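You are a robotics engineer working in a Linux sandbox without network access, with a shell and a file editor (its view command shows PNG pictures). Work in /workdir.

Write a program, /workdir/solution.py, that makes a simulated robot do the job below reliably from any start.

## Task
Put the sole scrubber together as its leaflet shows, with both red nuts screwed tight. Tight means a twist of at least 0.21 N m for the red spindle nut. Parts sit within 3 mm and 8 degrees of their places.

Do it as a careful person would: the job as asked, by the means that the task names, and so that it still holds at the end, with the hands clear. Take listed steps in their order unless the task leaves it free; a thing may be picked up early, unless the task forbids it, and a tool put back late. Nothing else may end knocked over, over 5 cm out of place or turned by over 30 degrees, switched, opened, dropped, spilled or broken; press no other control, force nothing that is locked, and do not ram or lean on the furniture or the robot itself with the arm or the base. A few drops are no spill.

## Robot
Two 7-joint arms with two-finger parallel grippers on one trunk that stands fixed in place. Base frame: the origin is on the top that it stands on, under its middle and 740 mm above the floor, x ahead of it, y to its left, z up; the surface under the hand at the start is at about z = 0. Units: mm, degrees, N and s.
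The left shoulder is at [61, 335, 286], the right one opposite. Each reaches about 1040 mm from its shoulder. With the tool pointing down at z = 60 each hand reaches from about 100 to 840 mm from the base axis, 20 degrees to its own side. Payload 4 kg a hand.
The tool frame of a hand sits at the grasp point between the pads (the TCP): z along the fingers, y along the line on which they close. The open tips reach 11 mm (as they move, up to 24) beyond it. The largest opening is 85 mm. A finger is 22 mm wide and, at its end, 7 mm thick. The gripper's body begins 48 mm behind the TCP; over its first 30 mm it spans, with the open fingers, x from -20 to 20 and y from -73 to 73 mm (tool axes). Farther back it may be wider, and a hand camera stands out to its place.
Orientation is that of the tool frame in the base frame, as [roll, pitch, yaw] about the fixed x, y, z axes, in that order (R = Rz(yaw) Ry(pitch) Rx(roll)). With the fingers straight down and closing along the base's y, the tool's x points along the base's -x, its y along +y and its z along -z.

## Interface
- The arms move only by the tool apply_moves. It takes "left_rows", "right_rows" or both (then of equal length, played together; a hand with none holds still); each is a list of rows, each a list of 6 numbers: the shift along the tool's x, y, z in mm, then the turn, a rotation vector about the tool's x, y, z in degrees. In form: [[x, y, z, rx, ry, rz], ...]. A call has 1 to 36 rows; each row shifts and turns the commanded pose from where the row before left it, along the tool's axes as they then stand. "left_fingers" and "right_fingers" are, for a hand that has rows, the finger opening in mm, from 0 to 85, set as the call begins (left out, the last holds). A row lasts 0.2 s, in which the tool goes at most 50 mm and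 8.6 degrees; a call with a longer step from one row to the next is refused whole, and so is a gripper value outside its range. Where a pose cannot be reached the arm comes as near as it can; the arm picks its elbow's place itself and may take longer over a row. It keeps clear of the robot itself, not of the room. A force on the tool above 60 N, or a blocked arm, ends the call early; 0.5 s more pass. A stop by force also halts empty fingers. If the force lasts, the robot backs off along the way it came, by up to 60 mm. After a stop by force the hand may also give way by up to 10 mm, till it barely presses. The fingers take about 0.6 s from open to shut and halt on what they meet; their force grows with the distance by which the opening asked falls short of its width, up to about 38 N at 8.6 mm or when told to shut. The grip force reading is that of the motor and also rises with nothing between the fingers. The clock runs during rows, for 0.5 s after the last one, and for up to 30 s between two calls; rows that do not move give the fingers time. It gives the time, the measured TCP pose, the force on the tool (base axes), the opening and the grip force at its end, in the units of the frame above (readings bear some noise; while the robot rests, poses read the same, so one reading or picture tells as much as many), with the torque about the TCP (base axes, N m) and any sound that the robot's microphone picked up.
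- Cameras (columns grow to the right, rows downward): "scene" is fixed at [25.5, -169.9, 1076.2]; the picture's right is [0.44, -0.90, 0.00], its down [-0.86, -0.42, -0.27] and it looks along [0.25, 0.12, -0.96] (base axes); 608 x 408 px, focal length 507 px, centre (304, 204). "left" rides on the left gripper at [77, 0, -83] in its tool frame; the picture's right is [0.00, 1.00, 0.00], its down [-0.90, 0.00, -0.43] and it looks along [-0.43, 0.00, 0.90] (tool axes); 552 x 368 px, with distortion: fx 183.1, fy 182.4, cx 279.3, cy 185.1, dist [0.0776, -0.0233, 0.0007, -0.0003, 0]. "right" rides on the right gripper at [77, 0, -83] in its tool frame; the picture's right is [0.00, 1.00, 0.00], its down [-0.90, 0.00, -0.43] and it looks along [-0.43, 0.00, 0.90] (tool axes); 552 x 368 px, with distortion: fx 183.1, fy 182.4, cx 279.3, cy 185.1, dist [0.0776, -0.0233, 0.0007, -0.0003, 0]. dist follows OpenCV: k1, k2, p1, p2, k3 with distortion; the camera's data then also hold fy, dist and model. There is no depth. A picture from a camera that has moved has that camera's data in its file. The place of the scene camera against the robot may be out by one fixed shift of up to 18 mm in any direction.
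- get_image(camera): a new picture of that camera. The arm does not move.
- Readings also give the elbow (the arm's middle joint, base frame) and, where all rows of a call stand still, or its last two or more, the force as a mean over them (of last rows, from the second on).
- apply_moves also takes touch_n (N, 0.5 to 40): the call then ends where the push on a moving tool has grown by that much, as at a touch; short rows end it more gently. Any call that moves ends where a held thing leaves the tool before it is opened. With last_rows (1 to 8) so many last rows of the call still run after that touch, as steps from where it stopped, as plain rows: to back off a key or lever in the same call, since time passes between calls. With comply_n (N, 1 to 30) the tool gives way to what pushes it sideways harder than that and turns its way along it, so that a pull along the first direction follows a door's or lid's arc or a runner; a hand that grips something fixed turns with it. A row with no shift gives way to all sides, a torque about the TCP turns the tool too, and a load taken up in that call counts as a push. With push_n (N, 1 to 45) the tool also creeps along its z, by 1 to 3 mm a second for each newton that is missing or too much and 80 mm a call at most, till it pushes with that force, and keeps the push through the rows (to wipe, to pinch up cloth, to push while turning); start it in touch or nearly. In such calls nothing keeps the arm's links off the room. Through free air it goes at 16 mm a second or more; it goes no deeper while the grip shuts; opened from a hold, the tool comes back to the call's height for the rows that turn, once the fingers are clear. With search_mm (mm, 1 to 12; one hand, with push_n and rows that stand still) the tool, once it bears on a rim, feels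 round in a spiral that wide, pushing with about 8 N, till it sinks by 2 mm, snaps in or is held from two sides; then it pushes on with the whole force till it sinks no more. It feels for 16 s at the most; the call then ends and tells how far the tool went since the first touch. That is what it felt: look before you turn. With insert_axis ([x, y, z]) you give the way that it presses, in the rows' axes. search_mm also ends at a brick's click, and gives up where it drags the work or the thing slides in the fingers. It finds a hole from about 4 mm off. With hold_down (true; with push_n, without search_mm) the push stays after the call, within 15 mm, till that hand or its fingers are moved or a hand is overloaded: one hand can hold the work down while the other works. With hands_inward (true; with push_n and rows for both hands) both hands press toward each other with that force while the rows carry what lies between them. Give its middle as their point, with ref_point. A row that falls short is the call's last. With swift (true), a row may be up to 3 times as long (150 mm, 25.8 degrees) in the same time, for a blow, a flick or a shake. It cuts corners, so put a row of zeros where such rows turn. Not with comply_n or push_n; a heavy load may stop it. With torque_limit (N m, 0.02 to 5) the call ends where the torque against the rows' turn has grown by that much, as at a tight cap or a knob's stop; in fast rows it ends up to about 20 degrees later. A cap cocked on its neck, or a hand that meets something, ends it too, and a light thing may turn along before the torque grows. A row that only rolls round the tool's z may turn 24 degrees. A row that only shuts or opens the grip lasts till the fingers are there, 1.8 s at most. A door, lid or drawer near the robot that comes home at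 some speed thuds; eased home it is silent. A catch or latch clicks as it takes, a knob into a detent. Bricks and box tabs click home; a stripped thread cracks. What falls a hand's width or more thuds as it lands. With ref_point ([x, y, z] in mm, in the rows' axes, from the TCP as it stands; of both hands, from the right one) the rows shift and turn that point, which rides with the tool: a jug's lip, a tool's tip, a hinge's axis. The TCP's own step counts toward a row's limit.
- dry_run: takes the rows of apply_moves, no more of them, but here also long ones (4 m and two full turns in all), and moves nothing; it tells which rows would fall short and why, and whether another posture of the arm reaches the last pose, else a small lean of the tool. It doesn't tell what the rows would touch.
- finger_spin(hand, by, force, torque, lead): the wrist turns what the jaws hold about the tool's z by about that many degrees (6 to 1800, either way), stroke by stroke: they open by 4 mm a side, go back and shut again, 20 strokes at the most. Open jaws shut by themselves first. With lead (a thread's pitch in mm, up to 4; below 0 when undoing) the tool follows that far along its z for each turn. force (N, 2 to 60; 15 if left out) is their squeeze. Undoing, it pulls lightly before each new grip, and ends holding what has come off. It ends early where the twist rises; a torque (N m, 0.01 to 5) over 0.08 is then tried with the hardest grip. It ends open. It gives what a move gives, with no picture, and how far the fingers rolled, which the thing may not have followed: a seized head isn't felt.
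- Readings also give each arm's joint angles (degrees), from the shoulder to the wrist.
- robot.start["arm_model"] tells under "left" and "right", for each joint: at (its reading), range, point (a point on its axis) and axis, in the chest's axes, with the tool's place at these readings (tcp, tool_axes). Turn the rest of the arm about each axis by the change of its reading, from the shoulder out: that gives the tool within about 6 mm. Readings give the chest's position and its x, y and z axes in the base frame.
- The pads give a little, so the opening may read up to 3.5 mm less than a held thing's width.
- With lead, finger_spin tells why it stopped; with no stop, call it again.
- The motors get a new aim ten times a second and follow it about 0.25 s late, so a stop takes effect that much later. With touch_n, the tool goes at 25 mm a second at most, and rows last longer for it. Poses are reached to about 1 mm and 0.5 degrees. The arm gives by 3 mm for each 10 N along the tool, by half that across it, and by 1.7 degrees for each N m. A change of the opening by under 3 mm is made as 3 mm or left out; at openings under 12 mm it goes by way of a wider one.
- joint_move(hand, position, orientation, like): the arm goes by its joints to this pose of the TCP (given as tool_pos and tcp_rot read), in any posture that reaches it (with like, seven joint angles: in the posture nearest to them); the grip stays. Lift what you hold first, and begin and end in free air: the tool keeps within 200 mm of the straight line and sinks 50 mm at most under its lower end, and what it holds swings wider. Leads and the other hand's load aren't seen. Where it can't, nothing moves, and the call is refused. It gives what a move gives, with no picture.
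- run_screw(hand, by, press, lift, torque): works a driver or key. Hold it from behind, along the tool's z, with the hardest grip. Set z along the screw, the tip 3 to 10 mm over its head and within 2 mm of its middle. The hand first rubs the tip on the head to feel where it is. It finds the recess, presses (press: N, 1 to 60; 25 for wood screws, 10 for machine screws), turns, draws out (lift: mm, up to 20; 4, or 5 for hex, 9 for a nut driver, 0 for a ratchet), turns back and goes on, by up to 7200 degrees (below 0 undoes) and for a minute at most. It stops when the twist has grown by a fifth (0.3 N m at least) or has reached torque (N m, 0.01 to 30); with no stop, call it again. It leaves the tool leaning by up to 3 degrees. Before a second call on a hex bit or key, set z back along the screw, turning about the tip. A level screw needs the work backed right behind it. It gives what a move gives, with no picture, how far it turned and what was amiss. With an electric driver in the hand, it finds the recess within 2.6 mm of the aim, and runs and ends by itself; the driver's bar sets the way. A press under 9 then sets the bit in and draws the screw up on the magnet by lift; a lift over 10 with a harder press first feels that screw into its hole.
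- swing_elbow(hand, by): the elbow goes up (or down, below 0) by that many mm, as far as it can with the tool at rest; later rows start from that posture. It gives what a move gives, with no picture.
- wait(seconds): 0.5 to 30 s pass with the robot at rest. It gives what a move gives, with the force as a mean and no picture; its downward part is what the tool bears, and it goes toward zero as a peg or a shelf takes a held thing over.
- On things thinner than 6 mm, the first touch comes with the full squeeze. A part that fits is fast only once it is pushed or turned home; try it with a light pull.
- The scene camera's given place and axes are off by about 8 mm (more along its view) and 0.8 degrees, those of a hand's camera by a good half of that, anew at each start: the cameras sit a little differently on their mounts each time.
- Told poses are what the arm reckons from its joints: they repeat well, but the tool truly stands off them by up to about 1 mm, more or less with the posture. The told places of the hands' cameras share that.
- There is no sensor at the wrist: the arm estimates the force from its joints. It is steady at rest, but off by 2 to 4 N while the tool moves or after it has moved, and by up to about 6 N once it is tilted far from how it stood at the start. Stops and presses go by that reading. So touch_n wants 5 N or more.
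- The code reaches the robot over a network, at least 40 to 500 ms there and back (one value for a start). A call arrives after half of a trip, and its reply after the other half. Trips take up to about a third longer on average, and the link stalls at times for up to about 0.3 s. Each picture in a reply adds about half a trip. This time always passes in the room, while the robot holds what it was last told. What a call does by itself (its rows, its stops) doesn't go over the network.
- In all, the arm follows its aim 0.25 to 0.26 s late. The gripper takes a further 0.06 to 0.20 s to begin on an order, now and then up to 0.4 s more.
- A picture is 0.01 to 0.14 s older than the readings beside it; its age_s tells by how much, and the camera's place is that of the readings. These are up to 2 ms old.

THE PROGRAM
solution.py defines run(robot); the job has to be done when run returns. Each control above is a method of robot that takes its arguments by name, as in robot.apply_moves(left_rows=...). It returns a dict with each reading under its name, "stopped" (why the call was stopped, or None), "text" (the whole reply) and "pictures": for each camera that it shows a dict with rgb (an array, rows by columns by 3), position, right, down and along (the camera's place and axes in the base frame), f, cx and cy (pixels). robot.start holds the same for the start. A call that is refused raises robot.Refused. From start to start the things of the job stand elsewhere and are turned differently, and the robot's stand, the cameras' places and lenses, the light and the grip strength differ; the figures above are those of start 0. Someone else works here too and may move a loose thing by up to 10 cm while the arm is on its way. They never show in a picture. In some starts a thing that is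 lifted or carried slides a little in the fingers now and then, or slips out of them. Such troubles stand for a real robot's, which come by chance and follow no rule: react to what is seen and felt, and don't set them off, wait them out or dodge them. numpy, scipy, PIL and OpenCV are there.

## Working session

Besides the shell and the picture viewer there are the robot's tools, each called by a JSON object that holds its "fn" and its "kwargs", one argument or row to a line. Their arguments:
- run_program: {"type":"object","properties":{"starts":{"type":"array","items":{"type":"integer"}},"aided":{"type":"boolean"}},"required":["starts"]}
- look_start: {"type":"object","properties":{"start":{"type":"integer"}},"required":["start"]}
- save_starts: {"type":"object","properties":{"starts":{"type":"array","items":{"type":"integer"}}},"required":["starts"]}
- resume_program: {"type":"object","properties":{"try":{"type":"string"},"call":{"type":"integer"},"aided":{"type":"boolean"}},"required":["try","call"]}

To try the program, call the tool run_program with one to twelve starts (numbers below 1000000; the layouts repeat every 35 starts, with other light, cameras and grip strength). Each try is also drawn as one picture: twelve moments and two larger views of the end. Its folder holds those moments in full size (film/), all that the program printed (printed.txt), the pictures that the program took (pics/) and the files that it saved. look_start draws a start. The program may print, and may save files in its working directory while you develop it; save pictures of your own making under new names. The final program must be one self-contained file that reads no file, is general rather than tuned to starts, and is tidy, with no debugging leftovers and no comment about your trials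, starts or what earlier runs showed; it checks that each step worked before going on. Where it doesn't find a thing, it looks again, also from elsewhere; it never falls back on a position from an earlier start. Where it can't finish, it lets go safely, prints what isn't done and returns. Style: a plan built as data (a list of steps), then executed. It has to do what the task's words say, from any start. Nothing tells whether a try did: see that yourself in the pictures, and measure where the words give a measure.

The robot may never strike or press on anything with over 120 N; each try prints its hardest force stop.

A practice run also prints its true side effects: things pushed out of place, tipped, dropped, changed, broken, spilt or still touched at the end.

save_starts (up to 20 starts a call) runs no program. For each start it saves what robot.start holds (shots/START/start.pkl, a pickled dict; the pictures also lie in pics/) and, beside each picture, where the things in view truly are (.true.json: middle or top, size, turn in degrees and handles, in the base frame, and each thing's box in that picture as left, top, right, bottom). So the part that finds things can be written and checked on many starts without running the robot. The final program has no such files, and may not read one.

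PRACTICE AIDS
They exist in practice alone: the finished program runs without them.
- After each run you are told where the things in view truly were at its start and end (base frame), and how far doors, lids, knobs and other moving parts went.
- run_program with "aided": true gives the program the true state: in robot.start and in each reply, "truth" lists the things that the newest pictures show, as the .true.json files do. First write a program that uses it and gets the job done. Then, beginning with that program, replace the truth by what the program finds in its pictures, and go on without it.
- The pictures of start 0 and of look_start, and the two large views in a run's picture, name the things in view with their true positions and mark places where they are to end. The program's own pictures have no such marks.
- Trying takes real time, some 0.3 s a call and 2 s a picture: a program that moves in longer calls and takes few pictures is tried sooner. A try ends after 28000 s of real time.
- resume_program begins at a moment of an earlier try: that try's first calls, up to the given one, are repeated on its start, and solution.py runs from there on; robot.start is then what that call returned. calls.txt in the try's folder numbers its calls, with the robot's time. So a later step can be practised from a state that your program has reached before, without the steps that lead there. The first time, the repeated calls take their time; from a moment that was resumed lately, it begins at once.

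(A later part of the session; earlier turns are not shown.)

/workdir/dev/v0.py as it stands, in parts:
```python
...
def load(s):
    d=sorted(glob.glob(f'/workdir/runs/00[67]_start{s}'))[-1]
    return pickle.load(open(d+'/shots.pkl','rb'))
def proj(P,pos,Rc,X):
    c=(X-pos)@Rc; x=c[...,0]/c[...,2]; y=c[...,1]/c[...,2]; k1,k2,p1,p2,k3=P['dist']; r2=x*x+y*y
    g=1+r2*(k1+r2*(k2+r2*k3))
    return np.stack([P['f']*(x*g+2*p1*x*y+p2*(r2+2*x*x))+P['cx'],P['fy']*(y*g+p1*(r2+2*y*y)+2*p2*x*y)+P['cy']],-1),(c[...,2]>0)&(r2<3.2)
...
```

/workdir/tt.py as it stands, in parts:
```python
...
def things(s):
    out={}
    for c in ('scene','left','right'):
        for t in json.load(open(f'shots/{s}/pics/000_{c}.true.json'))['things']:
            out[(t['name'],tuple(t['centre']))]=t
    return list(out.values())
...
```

```bash
cd /workdir; ls; ls dev runs viz; cat dev/xlib.py dev/kin.py
```

```text
dev
mont.py
pics
runs
shots
solution.py
start0
tt.py
viz
dev:
caltruth.py
e1.py
e2.py
e3.py
e4.py
hmodel.py
hp.pkl
kin.py
mounts.pkl
v0.py
xlib.py

runs:
002_start1
003_start0
004_start0
005_start1
006_start0
006_start13
006_start2
006_start8
007_start1
007_start10
007_start11
007_start17
007_start18
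007_start19
007_start4
007_start7

viz:
c13.png
c5.png
c7.png
m1.png
m2.png
import numpy as np, cv2, pickle, time, os, sys
_pr=print
def print(*a): _pr(*a,file=open("log.txt","a"))
from scipy.spatial.transform import Rotation as Rot
def pose(r,h): return np.array(r[h+'_tool_pos'],float), Rot.from_euler('xyz',r[h+'_tcp_rot'],degrees=True).as_matrix()
def down(yaw):
    return Rot.from_euler('z',yaw,degrees=True).as_matrix()@np.diag([-1.,1,-1])
def rows_to(p,R,p1,R1,step=40,dstep=8,n=None):
    rv=Rot.from_matrix(R.T@R1).as_rotvec(degrees=True)
    p1=np.array(p1,float)
    if n is None: n=max(1,int(np.ceil(max(np.linalg.norm(p1-p)/step,np.linalg.norm(rv)/dstep))))
    rows=[]; Rc=R.copy(); d=(p1-p)/n; dR=Rot.from_rotvec(rv/n,degrees=True).as_matrix()
    for i in range(n):
        rows.append([float(x) for x in list(Rc.T@d)+list(rv/n)]); Rc=Rc@dR
    return rows
class X:
    def __init__(s,robot):
        s.robot=robot; s.r=robot.start; s.shots=[]
    def go(s,h,p,R,fingers=None,step=40,**kw):
        p0,R0=pose(s.r,h); rows=rows_to(p0,R0,p,R,step)
        for i in range(0,len(rows),36):
            a={h+'_rows':rows[i:i+36]}
            if fingers is not None: a[h+'_fingers']=fingers
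            t=time.time(); s.r=s.robot.apply_moves(**a,**kw)
        p1,R1=pose(s.r,h)
        print('go',h,np.round(p,1),'err',np.round(p1-p,2),np.round(Rot.from_matrix(R.T@R1).as_rotvec(degrees=True),2),'stop',s.r['stopped'],'F',s.r[h+'_force'],'w',s.r[h+'_width'],'q',s.r[h+'_joint angles'],'clk',s.r['clock'],list(s.r.get('pictures',{})),'%.1fs'%(time.time()-t))
        return s.r
    def jm(s,h,p,R,like=None):
        a=dict(hand=h,position=[float(x) for x in p],orientation=[float(x) for x in Rot.from_matrix(R).as_euler('xyz',degrees=True)])
        if like is not None: a['like']=[float(x) for x in like]
        t=time.time(); s.r=s.robot.joint_move(**a)
        p1,R1=pose(s.r,h)
        print('jm',h,np.round(p,1),'err',np.round(p1-p,2),np.round(Rot.from_matrix(R.T@R1).as_rotvec(degrees=True),2),'stop',s.r['stopped'],'q',s.r[h+'_joint angles'],'clk',s.r['clock'],'%.1fs'%(time.time()-t))
    def shot(s,c,tag=''):
        t=time.time(); r=s.robot.get_image(camera=c)
        P=r['pictures'][c]
        s.shots.append(dict(tag=tag,cam=c,pic=P,r={k:v for k,v in r.items() if k!='pictures'},last={k:v for k,v in s.r.items() if k!='pictures'}))
        cv2.imwrite('x%02d_%s_%s.png'%(len(s.shots)-1,c,tag),P['rgb'][...,::-1])
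        pickle.dump(s.shots,open('shots.pkl','wb'))
        print('shot',tag,'%.1fs'%(time.time()-t))
        return r
def rotvec(v):
    return Rot.from_rotvec(v).as_matrix()
class Chain:
    def __init__(s,start,h):
        m=start['arm_model'][h]; C=np.array(start['chest axes']).T; o=np.array(start['chest position'])
        s.at=np.array(m['at']); s.lim=np.array(m['range']); s.pt=np.array(m['point'])@C.T+o
        ax=np.array(m['axis'])@C.T; s.ax=ax/np.linalg.norm(ax,axis=1)[:,None]
        s.tcp=C@m['tcp']+o; s.R0=C@np.array(m['tool_axes']).T
        s.side=1 if h=='left' else -1
    def fk(s,q):
        q=np.atleast_2d(q); n=len(q); R=np.tile(np.eye(3),(n,1,1)); t=np.zeros((n,3)); pts=[]; axs=[]
        for i in range(7):
            pts.append(R@s.pt[i]+t); axs.append(R@s.ax[i])
            R=R@rotvec(np.radians(q[:,i]-s.at[i])[:,None]*s.ax[i]); t=pts[-1]-R@s.pt[i]
        return R@s.tcp+t, R@s.R0, np.stack(pts,1), np.stack(axs,1)
    def ik(s,p,R,q0,fix=2,iters=30):
        q=np.array(np.atleast_2d(q0),float)
        for _ in range(iters):
            pp,RR,pts,axs=s.fk(q)
            e=np.c_[p-pp,300*Rot.from_matrix(R@RR.transpose(0,2,1)).as_rotvec()]
            J=np.concatenate([np.cross(axs,pp[:,None]-pts),300*axs],2); J[:,fix]=0
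            dq=np.degrees((J@np.linalg.solve(J.transpose(0,2,1)@J+25*np.eye(6),e[...,None]))[...,0])
            q+=dq*np.minimum(1,25/np.abs(dq).max(1,keepdims=True).clip(1e-9))
        return q,np.linalg.norm(e,axis=1)
    def ana(s,p,R):
        S=np.array([s.pt[0,0],s.pt[0,1],s.pt[1,2]]); a,b,c=420.8,314.3,309.5
        W=np.array(p)-c*R[:,2]-S; phi=np.arctan2(W[1],W[0]); r=np.hypot(*W[:2]); d=np.linalg.norm(W)
        q4=np.arccos(np.clip((d*d-a*a-b*b)/(2*a*b),-1,1)); q2=np.arctan2(r,W[2])-np.arctan2(b*np.sin(q4),a+b*np.cos(q4))
        M=Rot.from_euler('ZY',[phi,q2+q4]).as_matrix().T@R@np.diag([-1,-1,1.])
        q5=np.arctan2(M[1,2],M[0,2]); q5=(q5+np.pi/2)%np.pi-np.pi/2
        N=Rot.from_euler('Z',-q5).as_matrix()@M
        q6=np.arctan2(N[0,2],N[2,2]); q7=np.arctan2(N[1,0],N[1,1])
        return np.degrees([-s.side*phi,q2,0,q4,s.side*q5,q6,s.side*q7])
```

```bash
cd /workdir; cat dev/e4.py dev/v0.py; cat mont.py tt.py
```

```text
def ray(P,uv):
    K=np.array([[P['f'],0,P['cx']],[0,P['fy'],P['cy']],[0,0,1]])
    n=cv2.undistortPoints(np.array(uv,float).reshape(-1,1,2),K,np.array(P['dist'])).reshape(-1,2)
    return np.c_[n,np.ones(len(n))]@np.array([P['right'],P['down'],P['along']])
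def run(robot):
    x=X(robot); ch={h:Chain(robot.start,h) for h in ('left','right')}
    P=robot.start['pictures']['left']; im=cv2.GaussianBlur(P['rgb'].astype(np.float32),(0,0),1); im/=np.median(im.reshape(-1,3),0)
    g=(im[...,1]-im[...,0])/(im.sum(2)+.1)>0.08; g&=im[...,1]>im[...,2]
    n,lab,st,_=cv2.connectedComponentsWithStats(cv2.morphologyEx(g.astype(np.uint8),cv2.MORPH_CLOSE,np.ones((5,5))))
    best=None
    for k in range(1,n):
        if st[k,4]<500: continue
        v,u=np.nonzero(lab==k); d=ray(P,np.c_[u,v]); W=P['position']+d*((50-P['position'][2])/d[:,2:])
        r=cv2.minAreaRect(W[:,:2].astype(np.float32)); sc=abs(max(r[1])-290)+abs(min(r[1])-140)
        if best is None or sc<best[0]: best=(sc,r)
    print(best); hx,hy=best[1][0]
    def view(h,p,yaw,tag):
        R=down(yaw); q=ch[h].ana(p,R); x.jm(h,p,R,q)
        if tag:
            x.shot(h,tag); x.shots[-1]['cmd']=(np.array(p,float),R)
    view('left',[350,330,480],120,None)
    for h,s in (('right',-1),('left',1)):
        for yaw in ((-10,-100,-190,-280) if s<0 else (0,90,180,270)):
            if s<0 and hy<-100 or s>0: yaw+=s*5
            if s<0: yaw=yaw+(15 if yaw==-280 else 0)
            view(h,[hx-20,hy,215],yaw,'cal')
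        view(h,[223,s*120,260],s*180,'sur')
        view(h,[320,s*320,260],s*170,'sur')
        view(h,[380,s*320,260],s*90,'sur')
        view(h,[480,s*300,290],s*10,'sur')
        if s<0: view(h,[350,s*330,480],s*60,None)
    pickle.dump(x.shots,open('shots.pkl','wb'))
import numpy as np, cv2, pickle, glob
from scipy.spatial.transform import Rotation as Rot
def load(s):
    d=sorted(glob.glob(f'/workdir/runs/00[67]_start{s}'))[-1]
    return pickle.load(open(d+'/shots.pkl','rb'))
def proj(P,pos,Rc,X):
    c=(X-pos)@Rc; x=c[...,0]/c[...,2]; y=c[...,1]/c[...,2]; k1,k2,p1,p2,k3=P['dist']; r2=x*x+y*y
    g=1+r2*(k1+r2*(k2+r2*k3))
    return np.stack([P['f']*(x*g+2*p1*x*y+p2*(r2+2*x*x))+P['cx'],P['fy']*(y*g+p1*(r2+2*y*y)+2*p2*x*y)+P['cy']],-1),(c[...,2]>0)&(r2<3.2)
def ortho(P,x0,x1,y0,y1,z,res,pos=None,Rc=None):
    if pos is None: pos=P['position']; Rc=np.c_[P['right'],P['down'],P['along']]
    X,Y=np.meshgrid(np.arange(x1,x0,-res),np.arange(y1,y0,-res),indexing='ij')
    uv,ok=proj(P,pos,Rc,np.stack([X,Y,np.full_like(X,z,dtype=float)],-1)); uv[~ok]=-9
    return cv2.remap(P['rgb'],uv[...,0].astype(np.float32),uv[...,1].astype(np.float32),cv2.INTER_CUBIC)
from scipy.optimize import least_squares
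def rp(r,h): return np.array(r[h+'_tool_pos'],float), Rot.from_euler('xyz',r[h+'_tcp_rot'],degrees=True).as_matrix()
M0=Rot.from_euler('xyz',[-25.5,0,90],degrees=True).as_matrix()
def campose(x,m,mode):
    if mode=='cmd': p,R=x['cmd']
    elif mode=='read': p,R=rp(x['last'],x['cam'])
    elif mode=='cam':
        P=x['pic']; R=np.c_[P['right'],P['down'],P['along']]@M0.T; p=P['position']-R@[77,0,-83]
    return p+R@(np.array([77,0,-83])+m[:3]), R@M0@Rot.from_rotvec(m[3:6],degrees=True).as_matrix()
def fingers_mask():
    m=np.ones((368,552),np.uint8)
    cv2.fillPoly(m,[np.array([(0,345),(75,275),(135,255),(185,212),(228,208),(228,250),(205,300),(225,305),(340,305),(355,300),(332,250),(332,208),(375,212),(425,255),(485,275),(552,330),(552,368),(0,368)])],0)
    m[:3]=0;m[:,:3]=0;m[:,-3:]=0
    return m
FM=fingers_mask()
def edges(img,uv,n,reach,sign):
    s=np.arange(-reach-1,reach+1.01,.25); pts=(uv[:,None]+s[None,:,None]*n[:,None]).astype(np.float32)
    pr=cv2.remap(img,pts[...,0],pts[...,1],cv2.INTER_CUBIC); g=(pr[:,4:]-pr[:,:-4])*sign; s=s[2:-2]
    k=g[:,1:-1].argmax(1)+1; i=np.arange(len(k)); a,b,c=g[i,k-1],g[i,k],g[i,k+1]
    off=s[k]+.25*np.clip(.5*(a-c)/np.minimum(a-2*b+c,-1e-6),-1,1)
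    return uv+off[:,None]*n,b
def inside(uv,ok):
    u=np.clip(uv[:,0],0,551).astype(int); v=np.clip(uv[:,1],0,367).astype(int); return ok&(FM[v,u]>0)
def truths(sh):
    T={}
    for x in sh:
        for t in x['r']['truth']: T[(t['name'],tuple(t['centre']))]=t
    return list(T.values())
import sys, cv2, numpy as np
def mont(files, cols, out, scale=1.0):
    ims=[cv2.imread(f) for f in files]
    h=max(i.shape[0] for i in ims); w=max(i.shape[1] for i in ims)
    rows=(len(ims)+cols-1)//cols
    M=np.zeros((rows*h,cols*w,3),np.uint8)
    for k,i in enumerate(ims):
        r,c=divmod(k,cols); M[r*h:r*h+i.shape[0],c*w:c*w+i.shape[1]]=i
        cv2.putText(M,files[k][-32:],(c*w+3,r*h+12),0,0.4,(0,255,255),1)
    if scale!=1: M=cv2.resize(M,None,fx=scale,fy=scale,interpolation=cv2.INTER_CUBIC if scale>1 else cv2.INTER_AREA)
    cv2.imwrite(out,M)
if __name__=='__main__':
    mont(sys.argv[4:],int(sys.argv[2]),sys.argv[1],float(sys.argv[3]))
import json,sys,pickle
def things(s):
    out={}
    for c in ('scene','left','right'):
        for t in json.load(open(f'shots/{s}/pics/000_{c}.true.json'))['things']:
            out[(t['name'],tuple(t['centre']))]=t
    return list(out.values())
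if __name__=='__main__':
  names={}
  for s in range(20):
    for t in things(s): names.setdefault(t['name'],[]).append((s,t))
  import numpy as np
  for n,l in names.items():
    c=np.array([t['centre'] for s,t in l]); print(n,len(l),c.min(0),c.max(0),set(tuple(t['size']) for s,t in l),set(k for s,t in l for k in t))
  for s,t in names['scrubber leaflet']: print(s,t['centre'],t['yaw'])
  for s in range(20):
    d=pickle.load(open(f'shots/{s}/start.pkl','rb'))
    print(s,d['left_tool_pos'],d['right_tool_pos'],d['left_joint angles'],d['right_joint angles'],d['left']['f'],d['right']['f'],d['left']['rgb'].shape,d['chest position'],d['arm_model']['left']['point'][0])
```

View /workdir/start0/pics/000_scene.png

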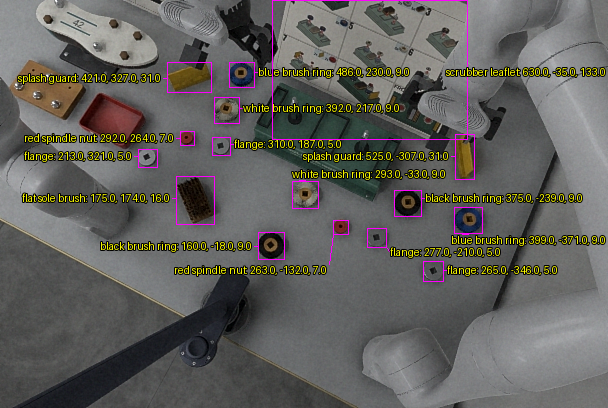

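```bash
cd /workdir; ls runs/003_start0 runs/004_start0 runs/007_start1 runs/005_start1; cat dev/hmodel.py; cat dev/caltruth.py
```

```text
runs/003_start0:
calls.txt
film
film.png
pics
printed.txt
shots.pkl
solution.py
x00_right_top.png
x01_right_sp.png
x02_right_sp.png
x03_right_back.png
x04_right_leaf.png
x05_right_leaf.png
x06_right_leaf.png
x07_right_leaf.png
x08_right_leaf.png
x09_right_leaf.png
x10_right_leaf.png

runs/004_start0:
calls.txt
film
film.png
pics
printed.txt
shots.pkl
solution.py
x00_right_back.png
x01_right_leaf.png
x02_right_leaf.png
x03_right_leaf.png
x04_right_leaf.png
x05_right_leaf.png
x06_right_leaf.png
x07_right_leaf.png
x08_right_sp.png
x09_right_sp.png
x10_right_sp.png
x11_right_sp.png
x12_right_guard.png
x13_right_guard.png
x14_right_guard.png
x15_right_nut.png
x16_right_flange.png
x17_right_white.png
x18_left_brush.png
x19_left_brush.png

runs/005_start1:
calls.txt
film
film.png
pics
printed.txt
shots.pkl
solution.py
x00_right_f60.png
x01_right_f50.png
x02_right_f40.png
x03_right_f30.png
x04_right_f20.png
x05_right_f10.png
x06_right_f0.png
x07_right_f85.png
x08_scene_park.png

runs/007_start1:
calls.txt
film
film.png
log.txt
pics
printed.txt
shots.pkl
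solution.py
x00_right_cal.png
x01_right_cal.png
x02_right_cal.png
x03_right_cal.png
x04_right_sur.png
x05_right_sur.png
x06_right_sur.png
x07_right_sur.png
x08_left_cal.png
x09_left_cal.png
x10_left_cal.png
x11_left_cal.png
x12_left_sur.png
x13_left_sur.png
x14_left_sur.png
x15_left_sur.png
exec(open('dev/v0.py').read())
import re,ast
from scipy.sparse import lil_matrix
np.set_printoptions(precision=2,suppress=True,linewidth=200)
mounts=pickle.load(open('dev/mounts.pkl','rb'))
names='zt zd ax ay t sy bx by rc zc sp'.split()
G0=np.array([58,50,46,26,3.5,133,46,10,16,54,77.])
def model(G):
    zt,zd,ax,ay,t,sy,bx,by,rc,zc,sp=G; X=[];N=[];K=[]
    for cy,hx,hy in ((0,ax,ay),(sy,bx,by),(-sy,bx,by)):
        for n in ((1,0),(-1,0),(0,1),(0,-1)):
            n=np.array(n+(0,),float); tg=np.array([-n[1],n[0],0]); half=abs(n@[hx,hy,0]); L=abs(tg@[hx,hy,0])
            cnt=12 if n[1] else (6 if cy==0 else 2)
            for a in np.linspace(-1,1,cnt)*(L-5):
                for off,sg in ((half,-1),(half+t,1)):
                    for z,k in ((zt,0),(zd,1)):
                        X.append(n*off+tg*a+[0,cy,z]); N.append(sg*n); K.append(k)
    for cy in (sp,-sp):
        for a in np.linspace(0,6.283,20,endpoint=False):
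            n=np.array([np.cos(a),np.sin(a),0]); X.append(n*rc+[0,cy,zc]); N.append(n); K.append(0)
    return np.array(X),np.array(N),np.array(K)
def world(X,hp): return X@Rot.from_euler('z',hp[2],degrees=True).as_matrix().T+[hp[0],hp[1],0]
def measure(x,m,hp,G,reach):
    X,N,K=model(G); P=x['pic']; pos,Rc=campose(x,m,'read'); W=world(X,hp); Nw=world(N,[0,0,hp[2]])
    facing=((pos-W)*Nw).sum(1); uv,ok=proj(P,pos,Rc,W)
    ok=inside(uv,ok)&np.where(K==0,facing<0,facing>15)
    for cy in (G[-1],-G[-1]):
        S,_=proj(P,pos,Rc,world(np.array([[0,cy,z] for z in np.linspace(55,155,30)]),hp))
        ok&=np.linalg.norm(uv[:,None]-S,axis=2).min(1)>9
    tg=proj(P,pos,Rc,W+.1*np.c_[-Nw[:,1],Nw[:,0],0*K])[0]-uv; n=np.c_[tg[:,1],-tg[:,0]]; n/=np.linalg.norm(n,axis=1)[:,None]
    n*=np.sign(((proj(P,pos,Rc,W+Nw)[0]-uv)*n).sum(1))[:,None]
    i=np.nonzero(ok)[0]; e,g=edges(P['rgb'][...,1].astype(np.float32),uv[i],n[i],reach,1); k=g>.4*np.median(g)
    return i[k],e[k],n[i][k]
if __name__=='__main__':
  allG=[]; HP={}
  for s in (0,2,8,13,1,4,7,10,11,17,18,19):
    sh=[x for x in load(s) if x['tag']=='cal']; hp=np.array([sh[0]['cmd'][0][0]+39,sh[0]['cmd'][0][1],0]); G=G0.copy()
    best=None
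    for yaw in np.arange(-9,10,1.5):
      for dx in range(-12,13,3):
        for dy in range(-12,13,3):
            X,N,K=model(G0) if best is None else (X,N,K); sc=0
            for x in sh[::3]:
                uv,ok=proj(x['pic'],*campose(x,mounts[s,x['cam']],'read'),world((X-1.7*N)[K==0],hp+[dx,dy,yaw])); uv=uv.clip(0,[551,367]).astype(int); sc+=x['pic']['rgb'][uv[:,1],uv[:,0],1].clip(0,70).mean()
            if best is None or sc<best[0]: best=(sc,hp+[dx,dy,yaw])
    v=np.r_[G,best[1],mounts[s,'right'],mounts[s,'left']]; v0=v.copy(); ng=len(G)
    mo=lambda v,x: v[ng+3:ng+9] if x['cam']=='right' else v[ng+9:]
    for reach in (3,2,1.2,1):
        obs=[measure(x,mo(v,x),v[ng:ng+3],v[:ng],reach) for x in sh]
        def res(v):
            W=world(model(v[:ng])[0],v[ng:ng+3])
            return np.concatenate([((proj(x['pic'],*campose(x,mo(v,x),'read'),W[i])[0]-e)*n).sum(1) for x,(i,e,n) in zip(sh,obs)]+[np.repeat((v[ng+3:]-v0[ng+3:])*np.tile([.02,.02,.2,.05,.05,.05],2),20)])
        f=least_squares(res,v,loss='soft_l1',f_scale=.3,max_nfev=12); v=f.x
    print(s,v[:ng],v[ng:ng+3],np.median(np.abs(f.fun)).round(2),v[ng+3:]-v0[ng+3:]); allG.append(v[:ng]); HP[s]=(v[ng:ng+3],v[ng+3:ng+9],v[ng+9:])
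  print(names,np.mean(allG,0),np.std(allG,0)); pickle.dump(HP,open('dev/hp.pkl','wb'))
exec(open('dev/v0.py').read())
np.set_printoptions(precision=2,suppress=True,linewidth=200)
out={}
for s in (0,2,8,13,1,4,7,10,11,17,18,19):
  sh=load(s); T=truths(sh)
  for h in ('right','left'):
    obs=[]
    for x in sh:
        if x['cam']!=h: continue
        P=x['pic']; im=P['rgb'].astype(np.float32)
        for t in T:
            if not('ring' in t['name'] and 'white' not in t['name']): continue
            c=np.array([*t['centre'][:2],18.]); pos,Rc=campose(x,np.zeros(6),'cmd')
            uv,ok=proj(P,pos,Rc,c+np.array([[0,0,0],[30,30,0],[-30,30,0],[30,-30,0],[-30,-30,0]]))
            if not inside(uv,ok).all(): continue
            o=ortho(P,c[0]-30,c[0]+30,c[1]-30,c[1]+30,18,.5,pos,Rc).astype(np.float32)
            w=cv2.GaussianBlur(o[...,0],(0,0),1); col=cv2.GaussianBlur(o[...,0]-o[...,2],(0,0),1)
            m=(col>.5*col.max()).astype(np.uint8); cs,_=cv2.findContours(m,0,1); cc=max(cs,key=cv2.contourArea)
            if len(cc)<20: continue
            (u,v),(a,b),_=cv2.fitEllipse(cc)
            if abs(a-b)>4 or not 48<a<60: continue
            c2=c+[30-v*.5,30-u*.5,0]
            A=np.linspace(0,6.28,32,endpoint=False); N=np.c_[np.cos(A),np.sin(A),0*A]
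            uv,_=proj(P,pos,Rc,c2+13.5*N); tg=proj(P,pos,Rc,c2+13.5*N+.1*np.c_[-N[:,1],N[:,0],0*A])[0]-uv; n=np.c_[tg[:,1],-tg[:,0]]; n/=np.linalg.norm(n,axis=1)[:,None]
            n*=np.sign(((proj(P,pos,Rc,c2+14*N)[0]-uv)*n).sum(1))[:,None]
            e,g=edges(im[...,0],uv,n,1.5,-1)
            obs.append((x,c,N,e,n))
    line=f'{s} {h} n={len(obs)}'
    for mode in ('cmd','read','cam'):
      for withf in ((0,1) if mode=='cmd' else (0,)):
        def res(m):
            r=[]
            for x,c,N,e,n in obs:
                P=dict(x['pic']); 
                if withf: P['f']*=1+m[7]; P['fy']*=1+m[7]
                uv,_=proj(P,*campose(x,m,mode),c+m[6]*N); r.append(((uv-e)*n).sum(1))
            return np.concatenate(r)
        f=least_squares(res,[0,0,0,0,0,0,13.5,0],loss='soft_l1',f_scale=.3,x_scale=[1,1,1,.2,.2,.2,1,.01])
        line+=f' | {mode}{withf} {np.median(np.abs(f.fun)):.3f}'
        if mode=='cmd': line+=f' {f.x[:7]}' if not withf else f' f{100*f.x[7]:.1f}%'
        if mode=='cmd' and not withf: out[s,h]=f.x[:6]
    print(line)
pickle.dump(out,open('dev/mounts.pkl','wb'))
```

```bash
cd /workdir; python mont.py viz/m1.png 3 1.0 runs/003_start0/x00_right_top.png runs/004_start0/x08_right_sp.png runs/004_start0/x09_right_sp.png runs/004_start0/x10_right_sp.png runs/004_start0/x11_right_sp.png runs/004_start0/x12_right_guard.png runs/004_start0/x15_right_nut.png runs/004_start0/x16_right_flange.png runs/004_start0/x18_left_brush.png; python mont.py viz/m2.png 3 1.0 runs/004_start0/x0[1-6]_right_leaf.png
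```

```text
(no output)
```

View /workdir/viz/m1.png

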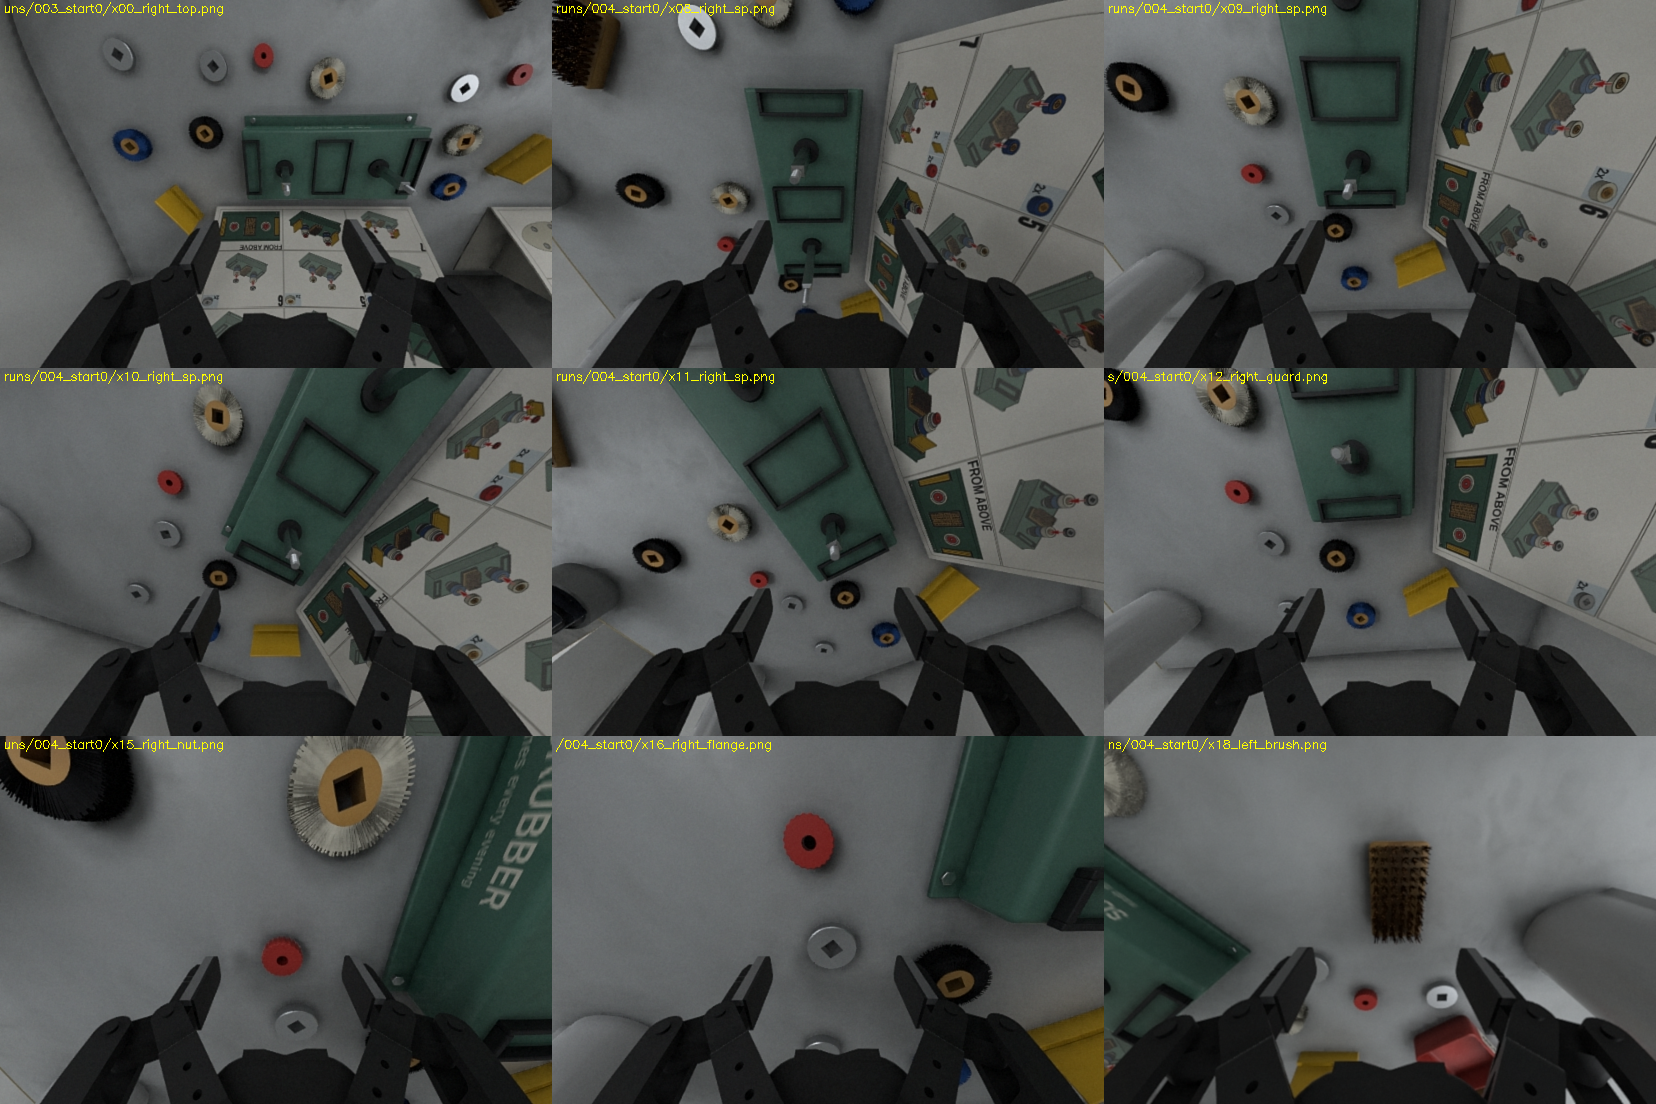

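View /workdir/viz/m2.png

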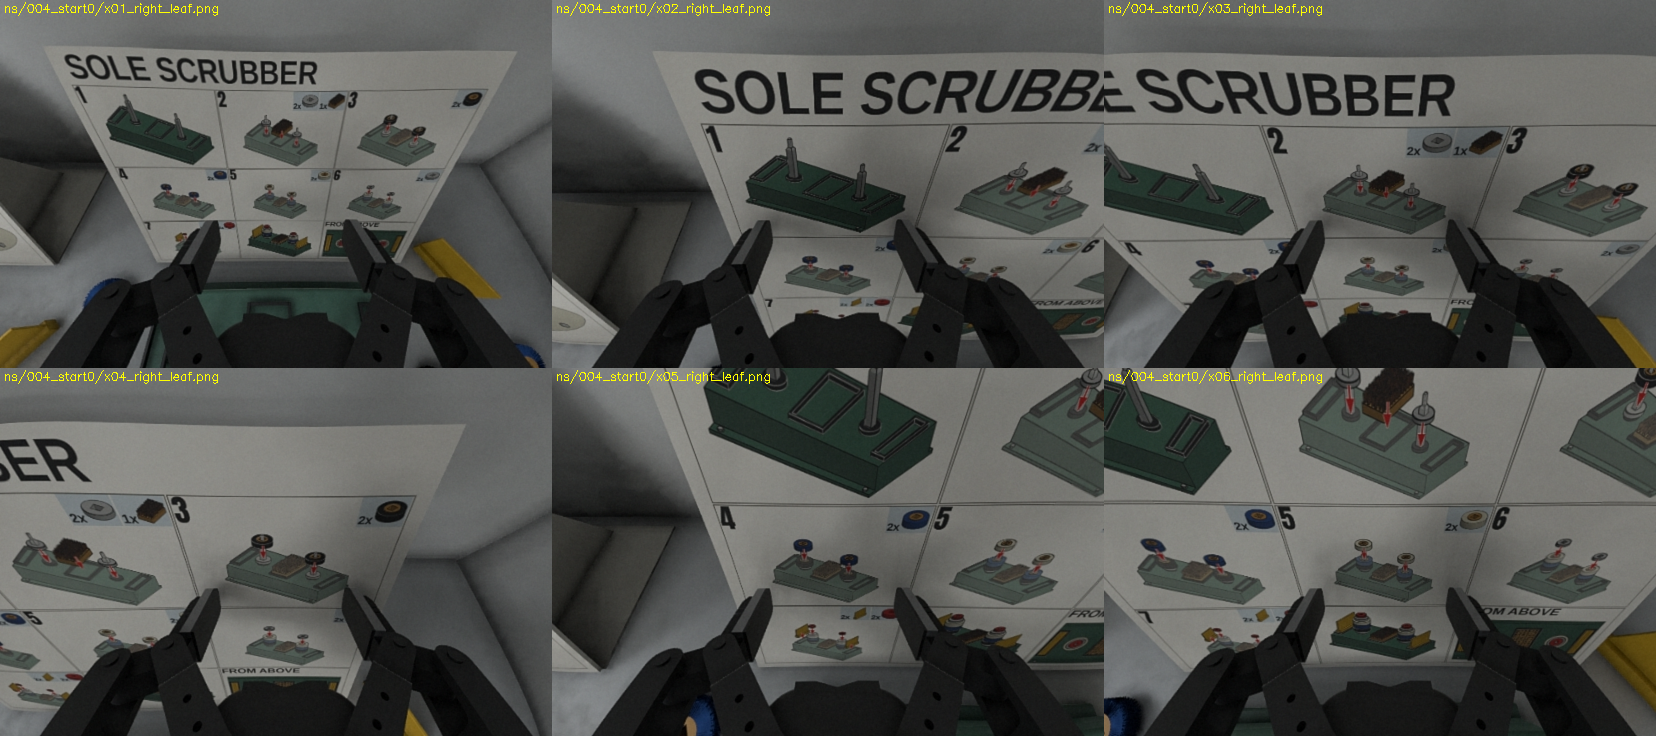

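```bash
cd /workdir; cat > dev/leaf.py <<'E'
exec(open('dev/v0.py').read())
import json
from tt import things
ims=[]
for s in range(20):
    d=pickle.load(open(f'shots/{s}/start.pkl','rb')); t=[t for t in things(s) if t['name']=='scrubber leaflet'][0]
    c=np.array(t['centre'],float); best=None
    u,v=np.meshgrid(np.linspace(215,-215,320),np.linspace(1,0,230))
    X=np.stack([c[0]-96+v*193+0*u,c[1]+u,v*265],-1)
    for cam in ('left','right','scene'):
        P=dict(d['pictures'][cam]); P.setdefault('dist',[0]*5); P.setdefault('fy',P['f'])
        uv,ok=proj(P,np.array(P['position']),np.c_[P['right'],P['down'],P['along']],X); uv[~ok]=-9
        im=cv2.remap(P['rgb'],uv[...,0].astype(np.float32),uv[...,1].astype(np.float32),cv2.INTER_CUBIC)
        sc=(im.sum(2)>150).mean()
        if best is None or sc>best[0]: best=(sc,im)
    im=best[1].astype(np.float32); im=(im/np.percentile(im,90)*220).clip(0,255).astype(np.uint8)[...,::-1].copy(); cv2.putText(im,str(s),(3,20),0,.7,(0,0,255),2); ims.append(im)
cv2.imwrite('viz/m1.png',np.vstack([np.hstack(ims[i:i+5]) for i in range(0,20,5)]))
E
PYTHONPATH=. python dev/leaf.py
```

```text
Traceback (most recent call last):
  File "/workdir/dev/leaf.py", line 1, in <module>
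    exec(open('dev/v0.py').read())
    ~~~~^^^^^^^^^^^^^^^^^^^^^^^^^^
  File "<string>", line 1, in <module>
ModuleNotFoundError: No module named 'cv2'
```

View /workdir/viz/m1.png

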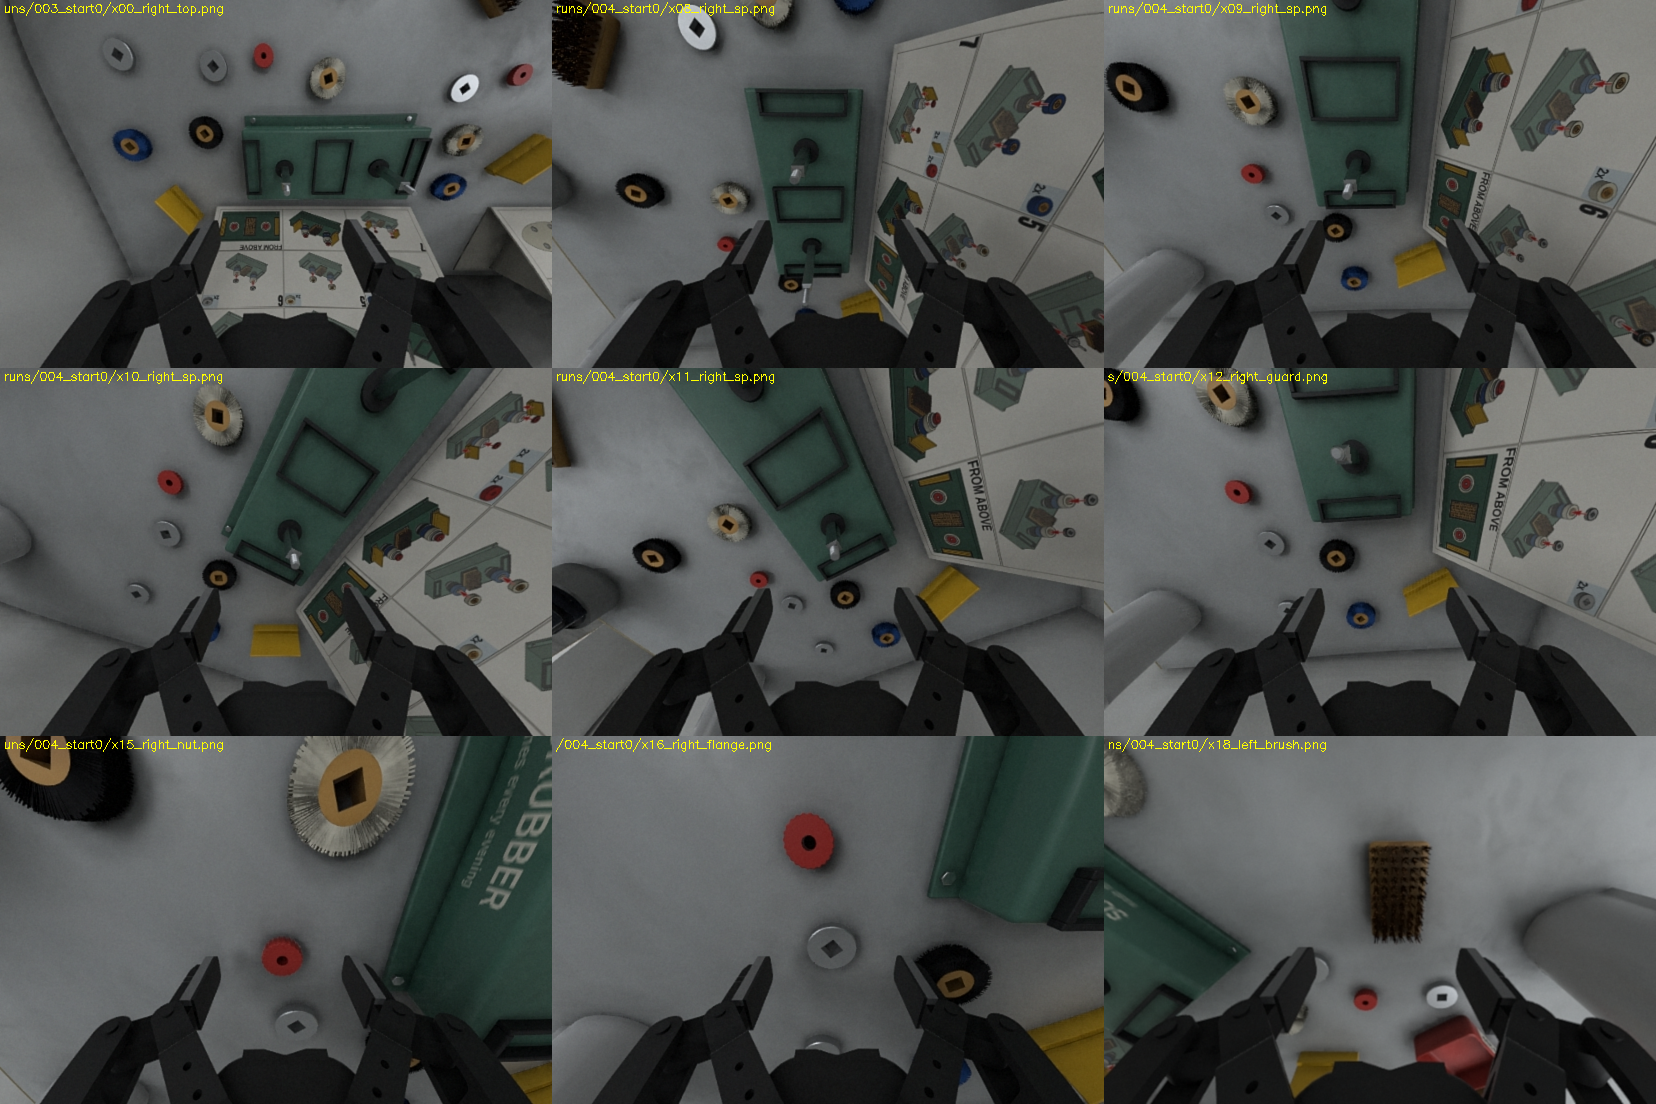

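```bash
cd /workdir; sed -i 's/^from tt import things/import sys; sys.path.append("."); from tt import things/' dev/leaf.py; python dev/leaf.py && echo ok
```

```text
Traceback (most recent call last):
  File "/workdir/dev/leaf.py", line 6, in <module>
    d=pickle.load(open(f'shots/{s}/start.pkl','rb')); t=[t for t in things(s) if t['name']=='scrubber leaflet'][0]
                                                        ~~~~~~~~~~~~~~~~~~~~~~~~~~~~~~~~~~~~~~~~~~~~~~~~~~~~~~~^^^
IndexError: list index out of range
```

```bash
cd /workdir; python - <<'E'
s=open('dev/leaf.py').read()
s=s.replace("t=[t for t in things(s) if t['name']=='scrubber leaflet'][0]","t=([t for t in things(s) if t['name']=='scrubber leaflet']+[{'centre':[600,-50,133]}])[0]")
open('dev/leaf.py','w').write(s)
E
python dev/leaf.py && echo ok
```

```text
ok
```

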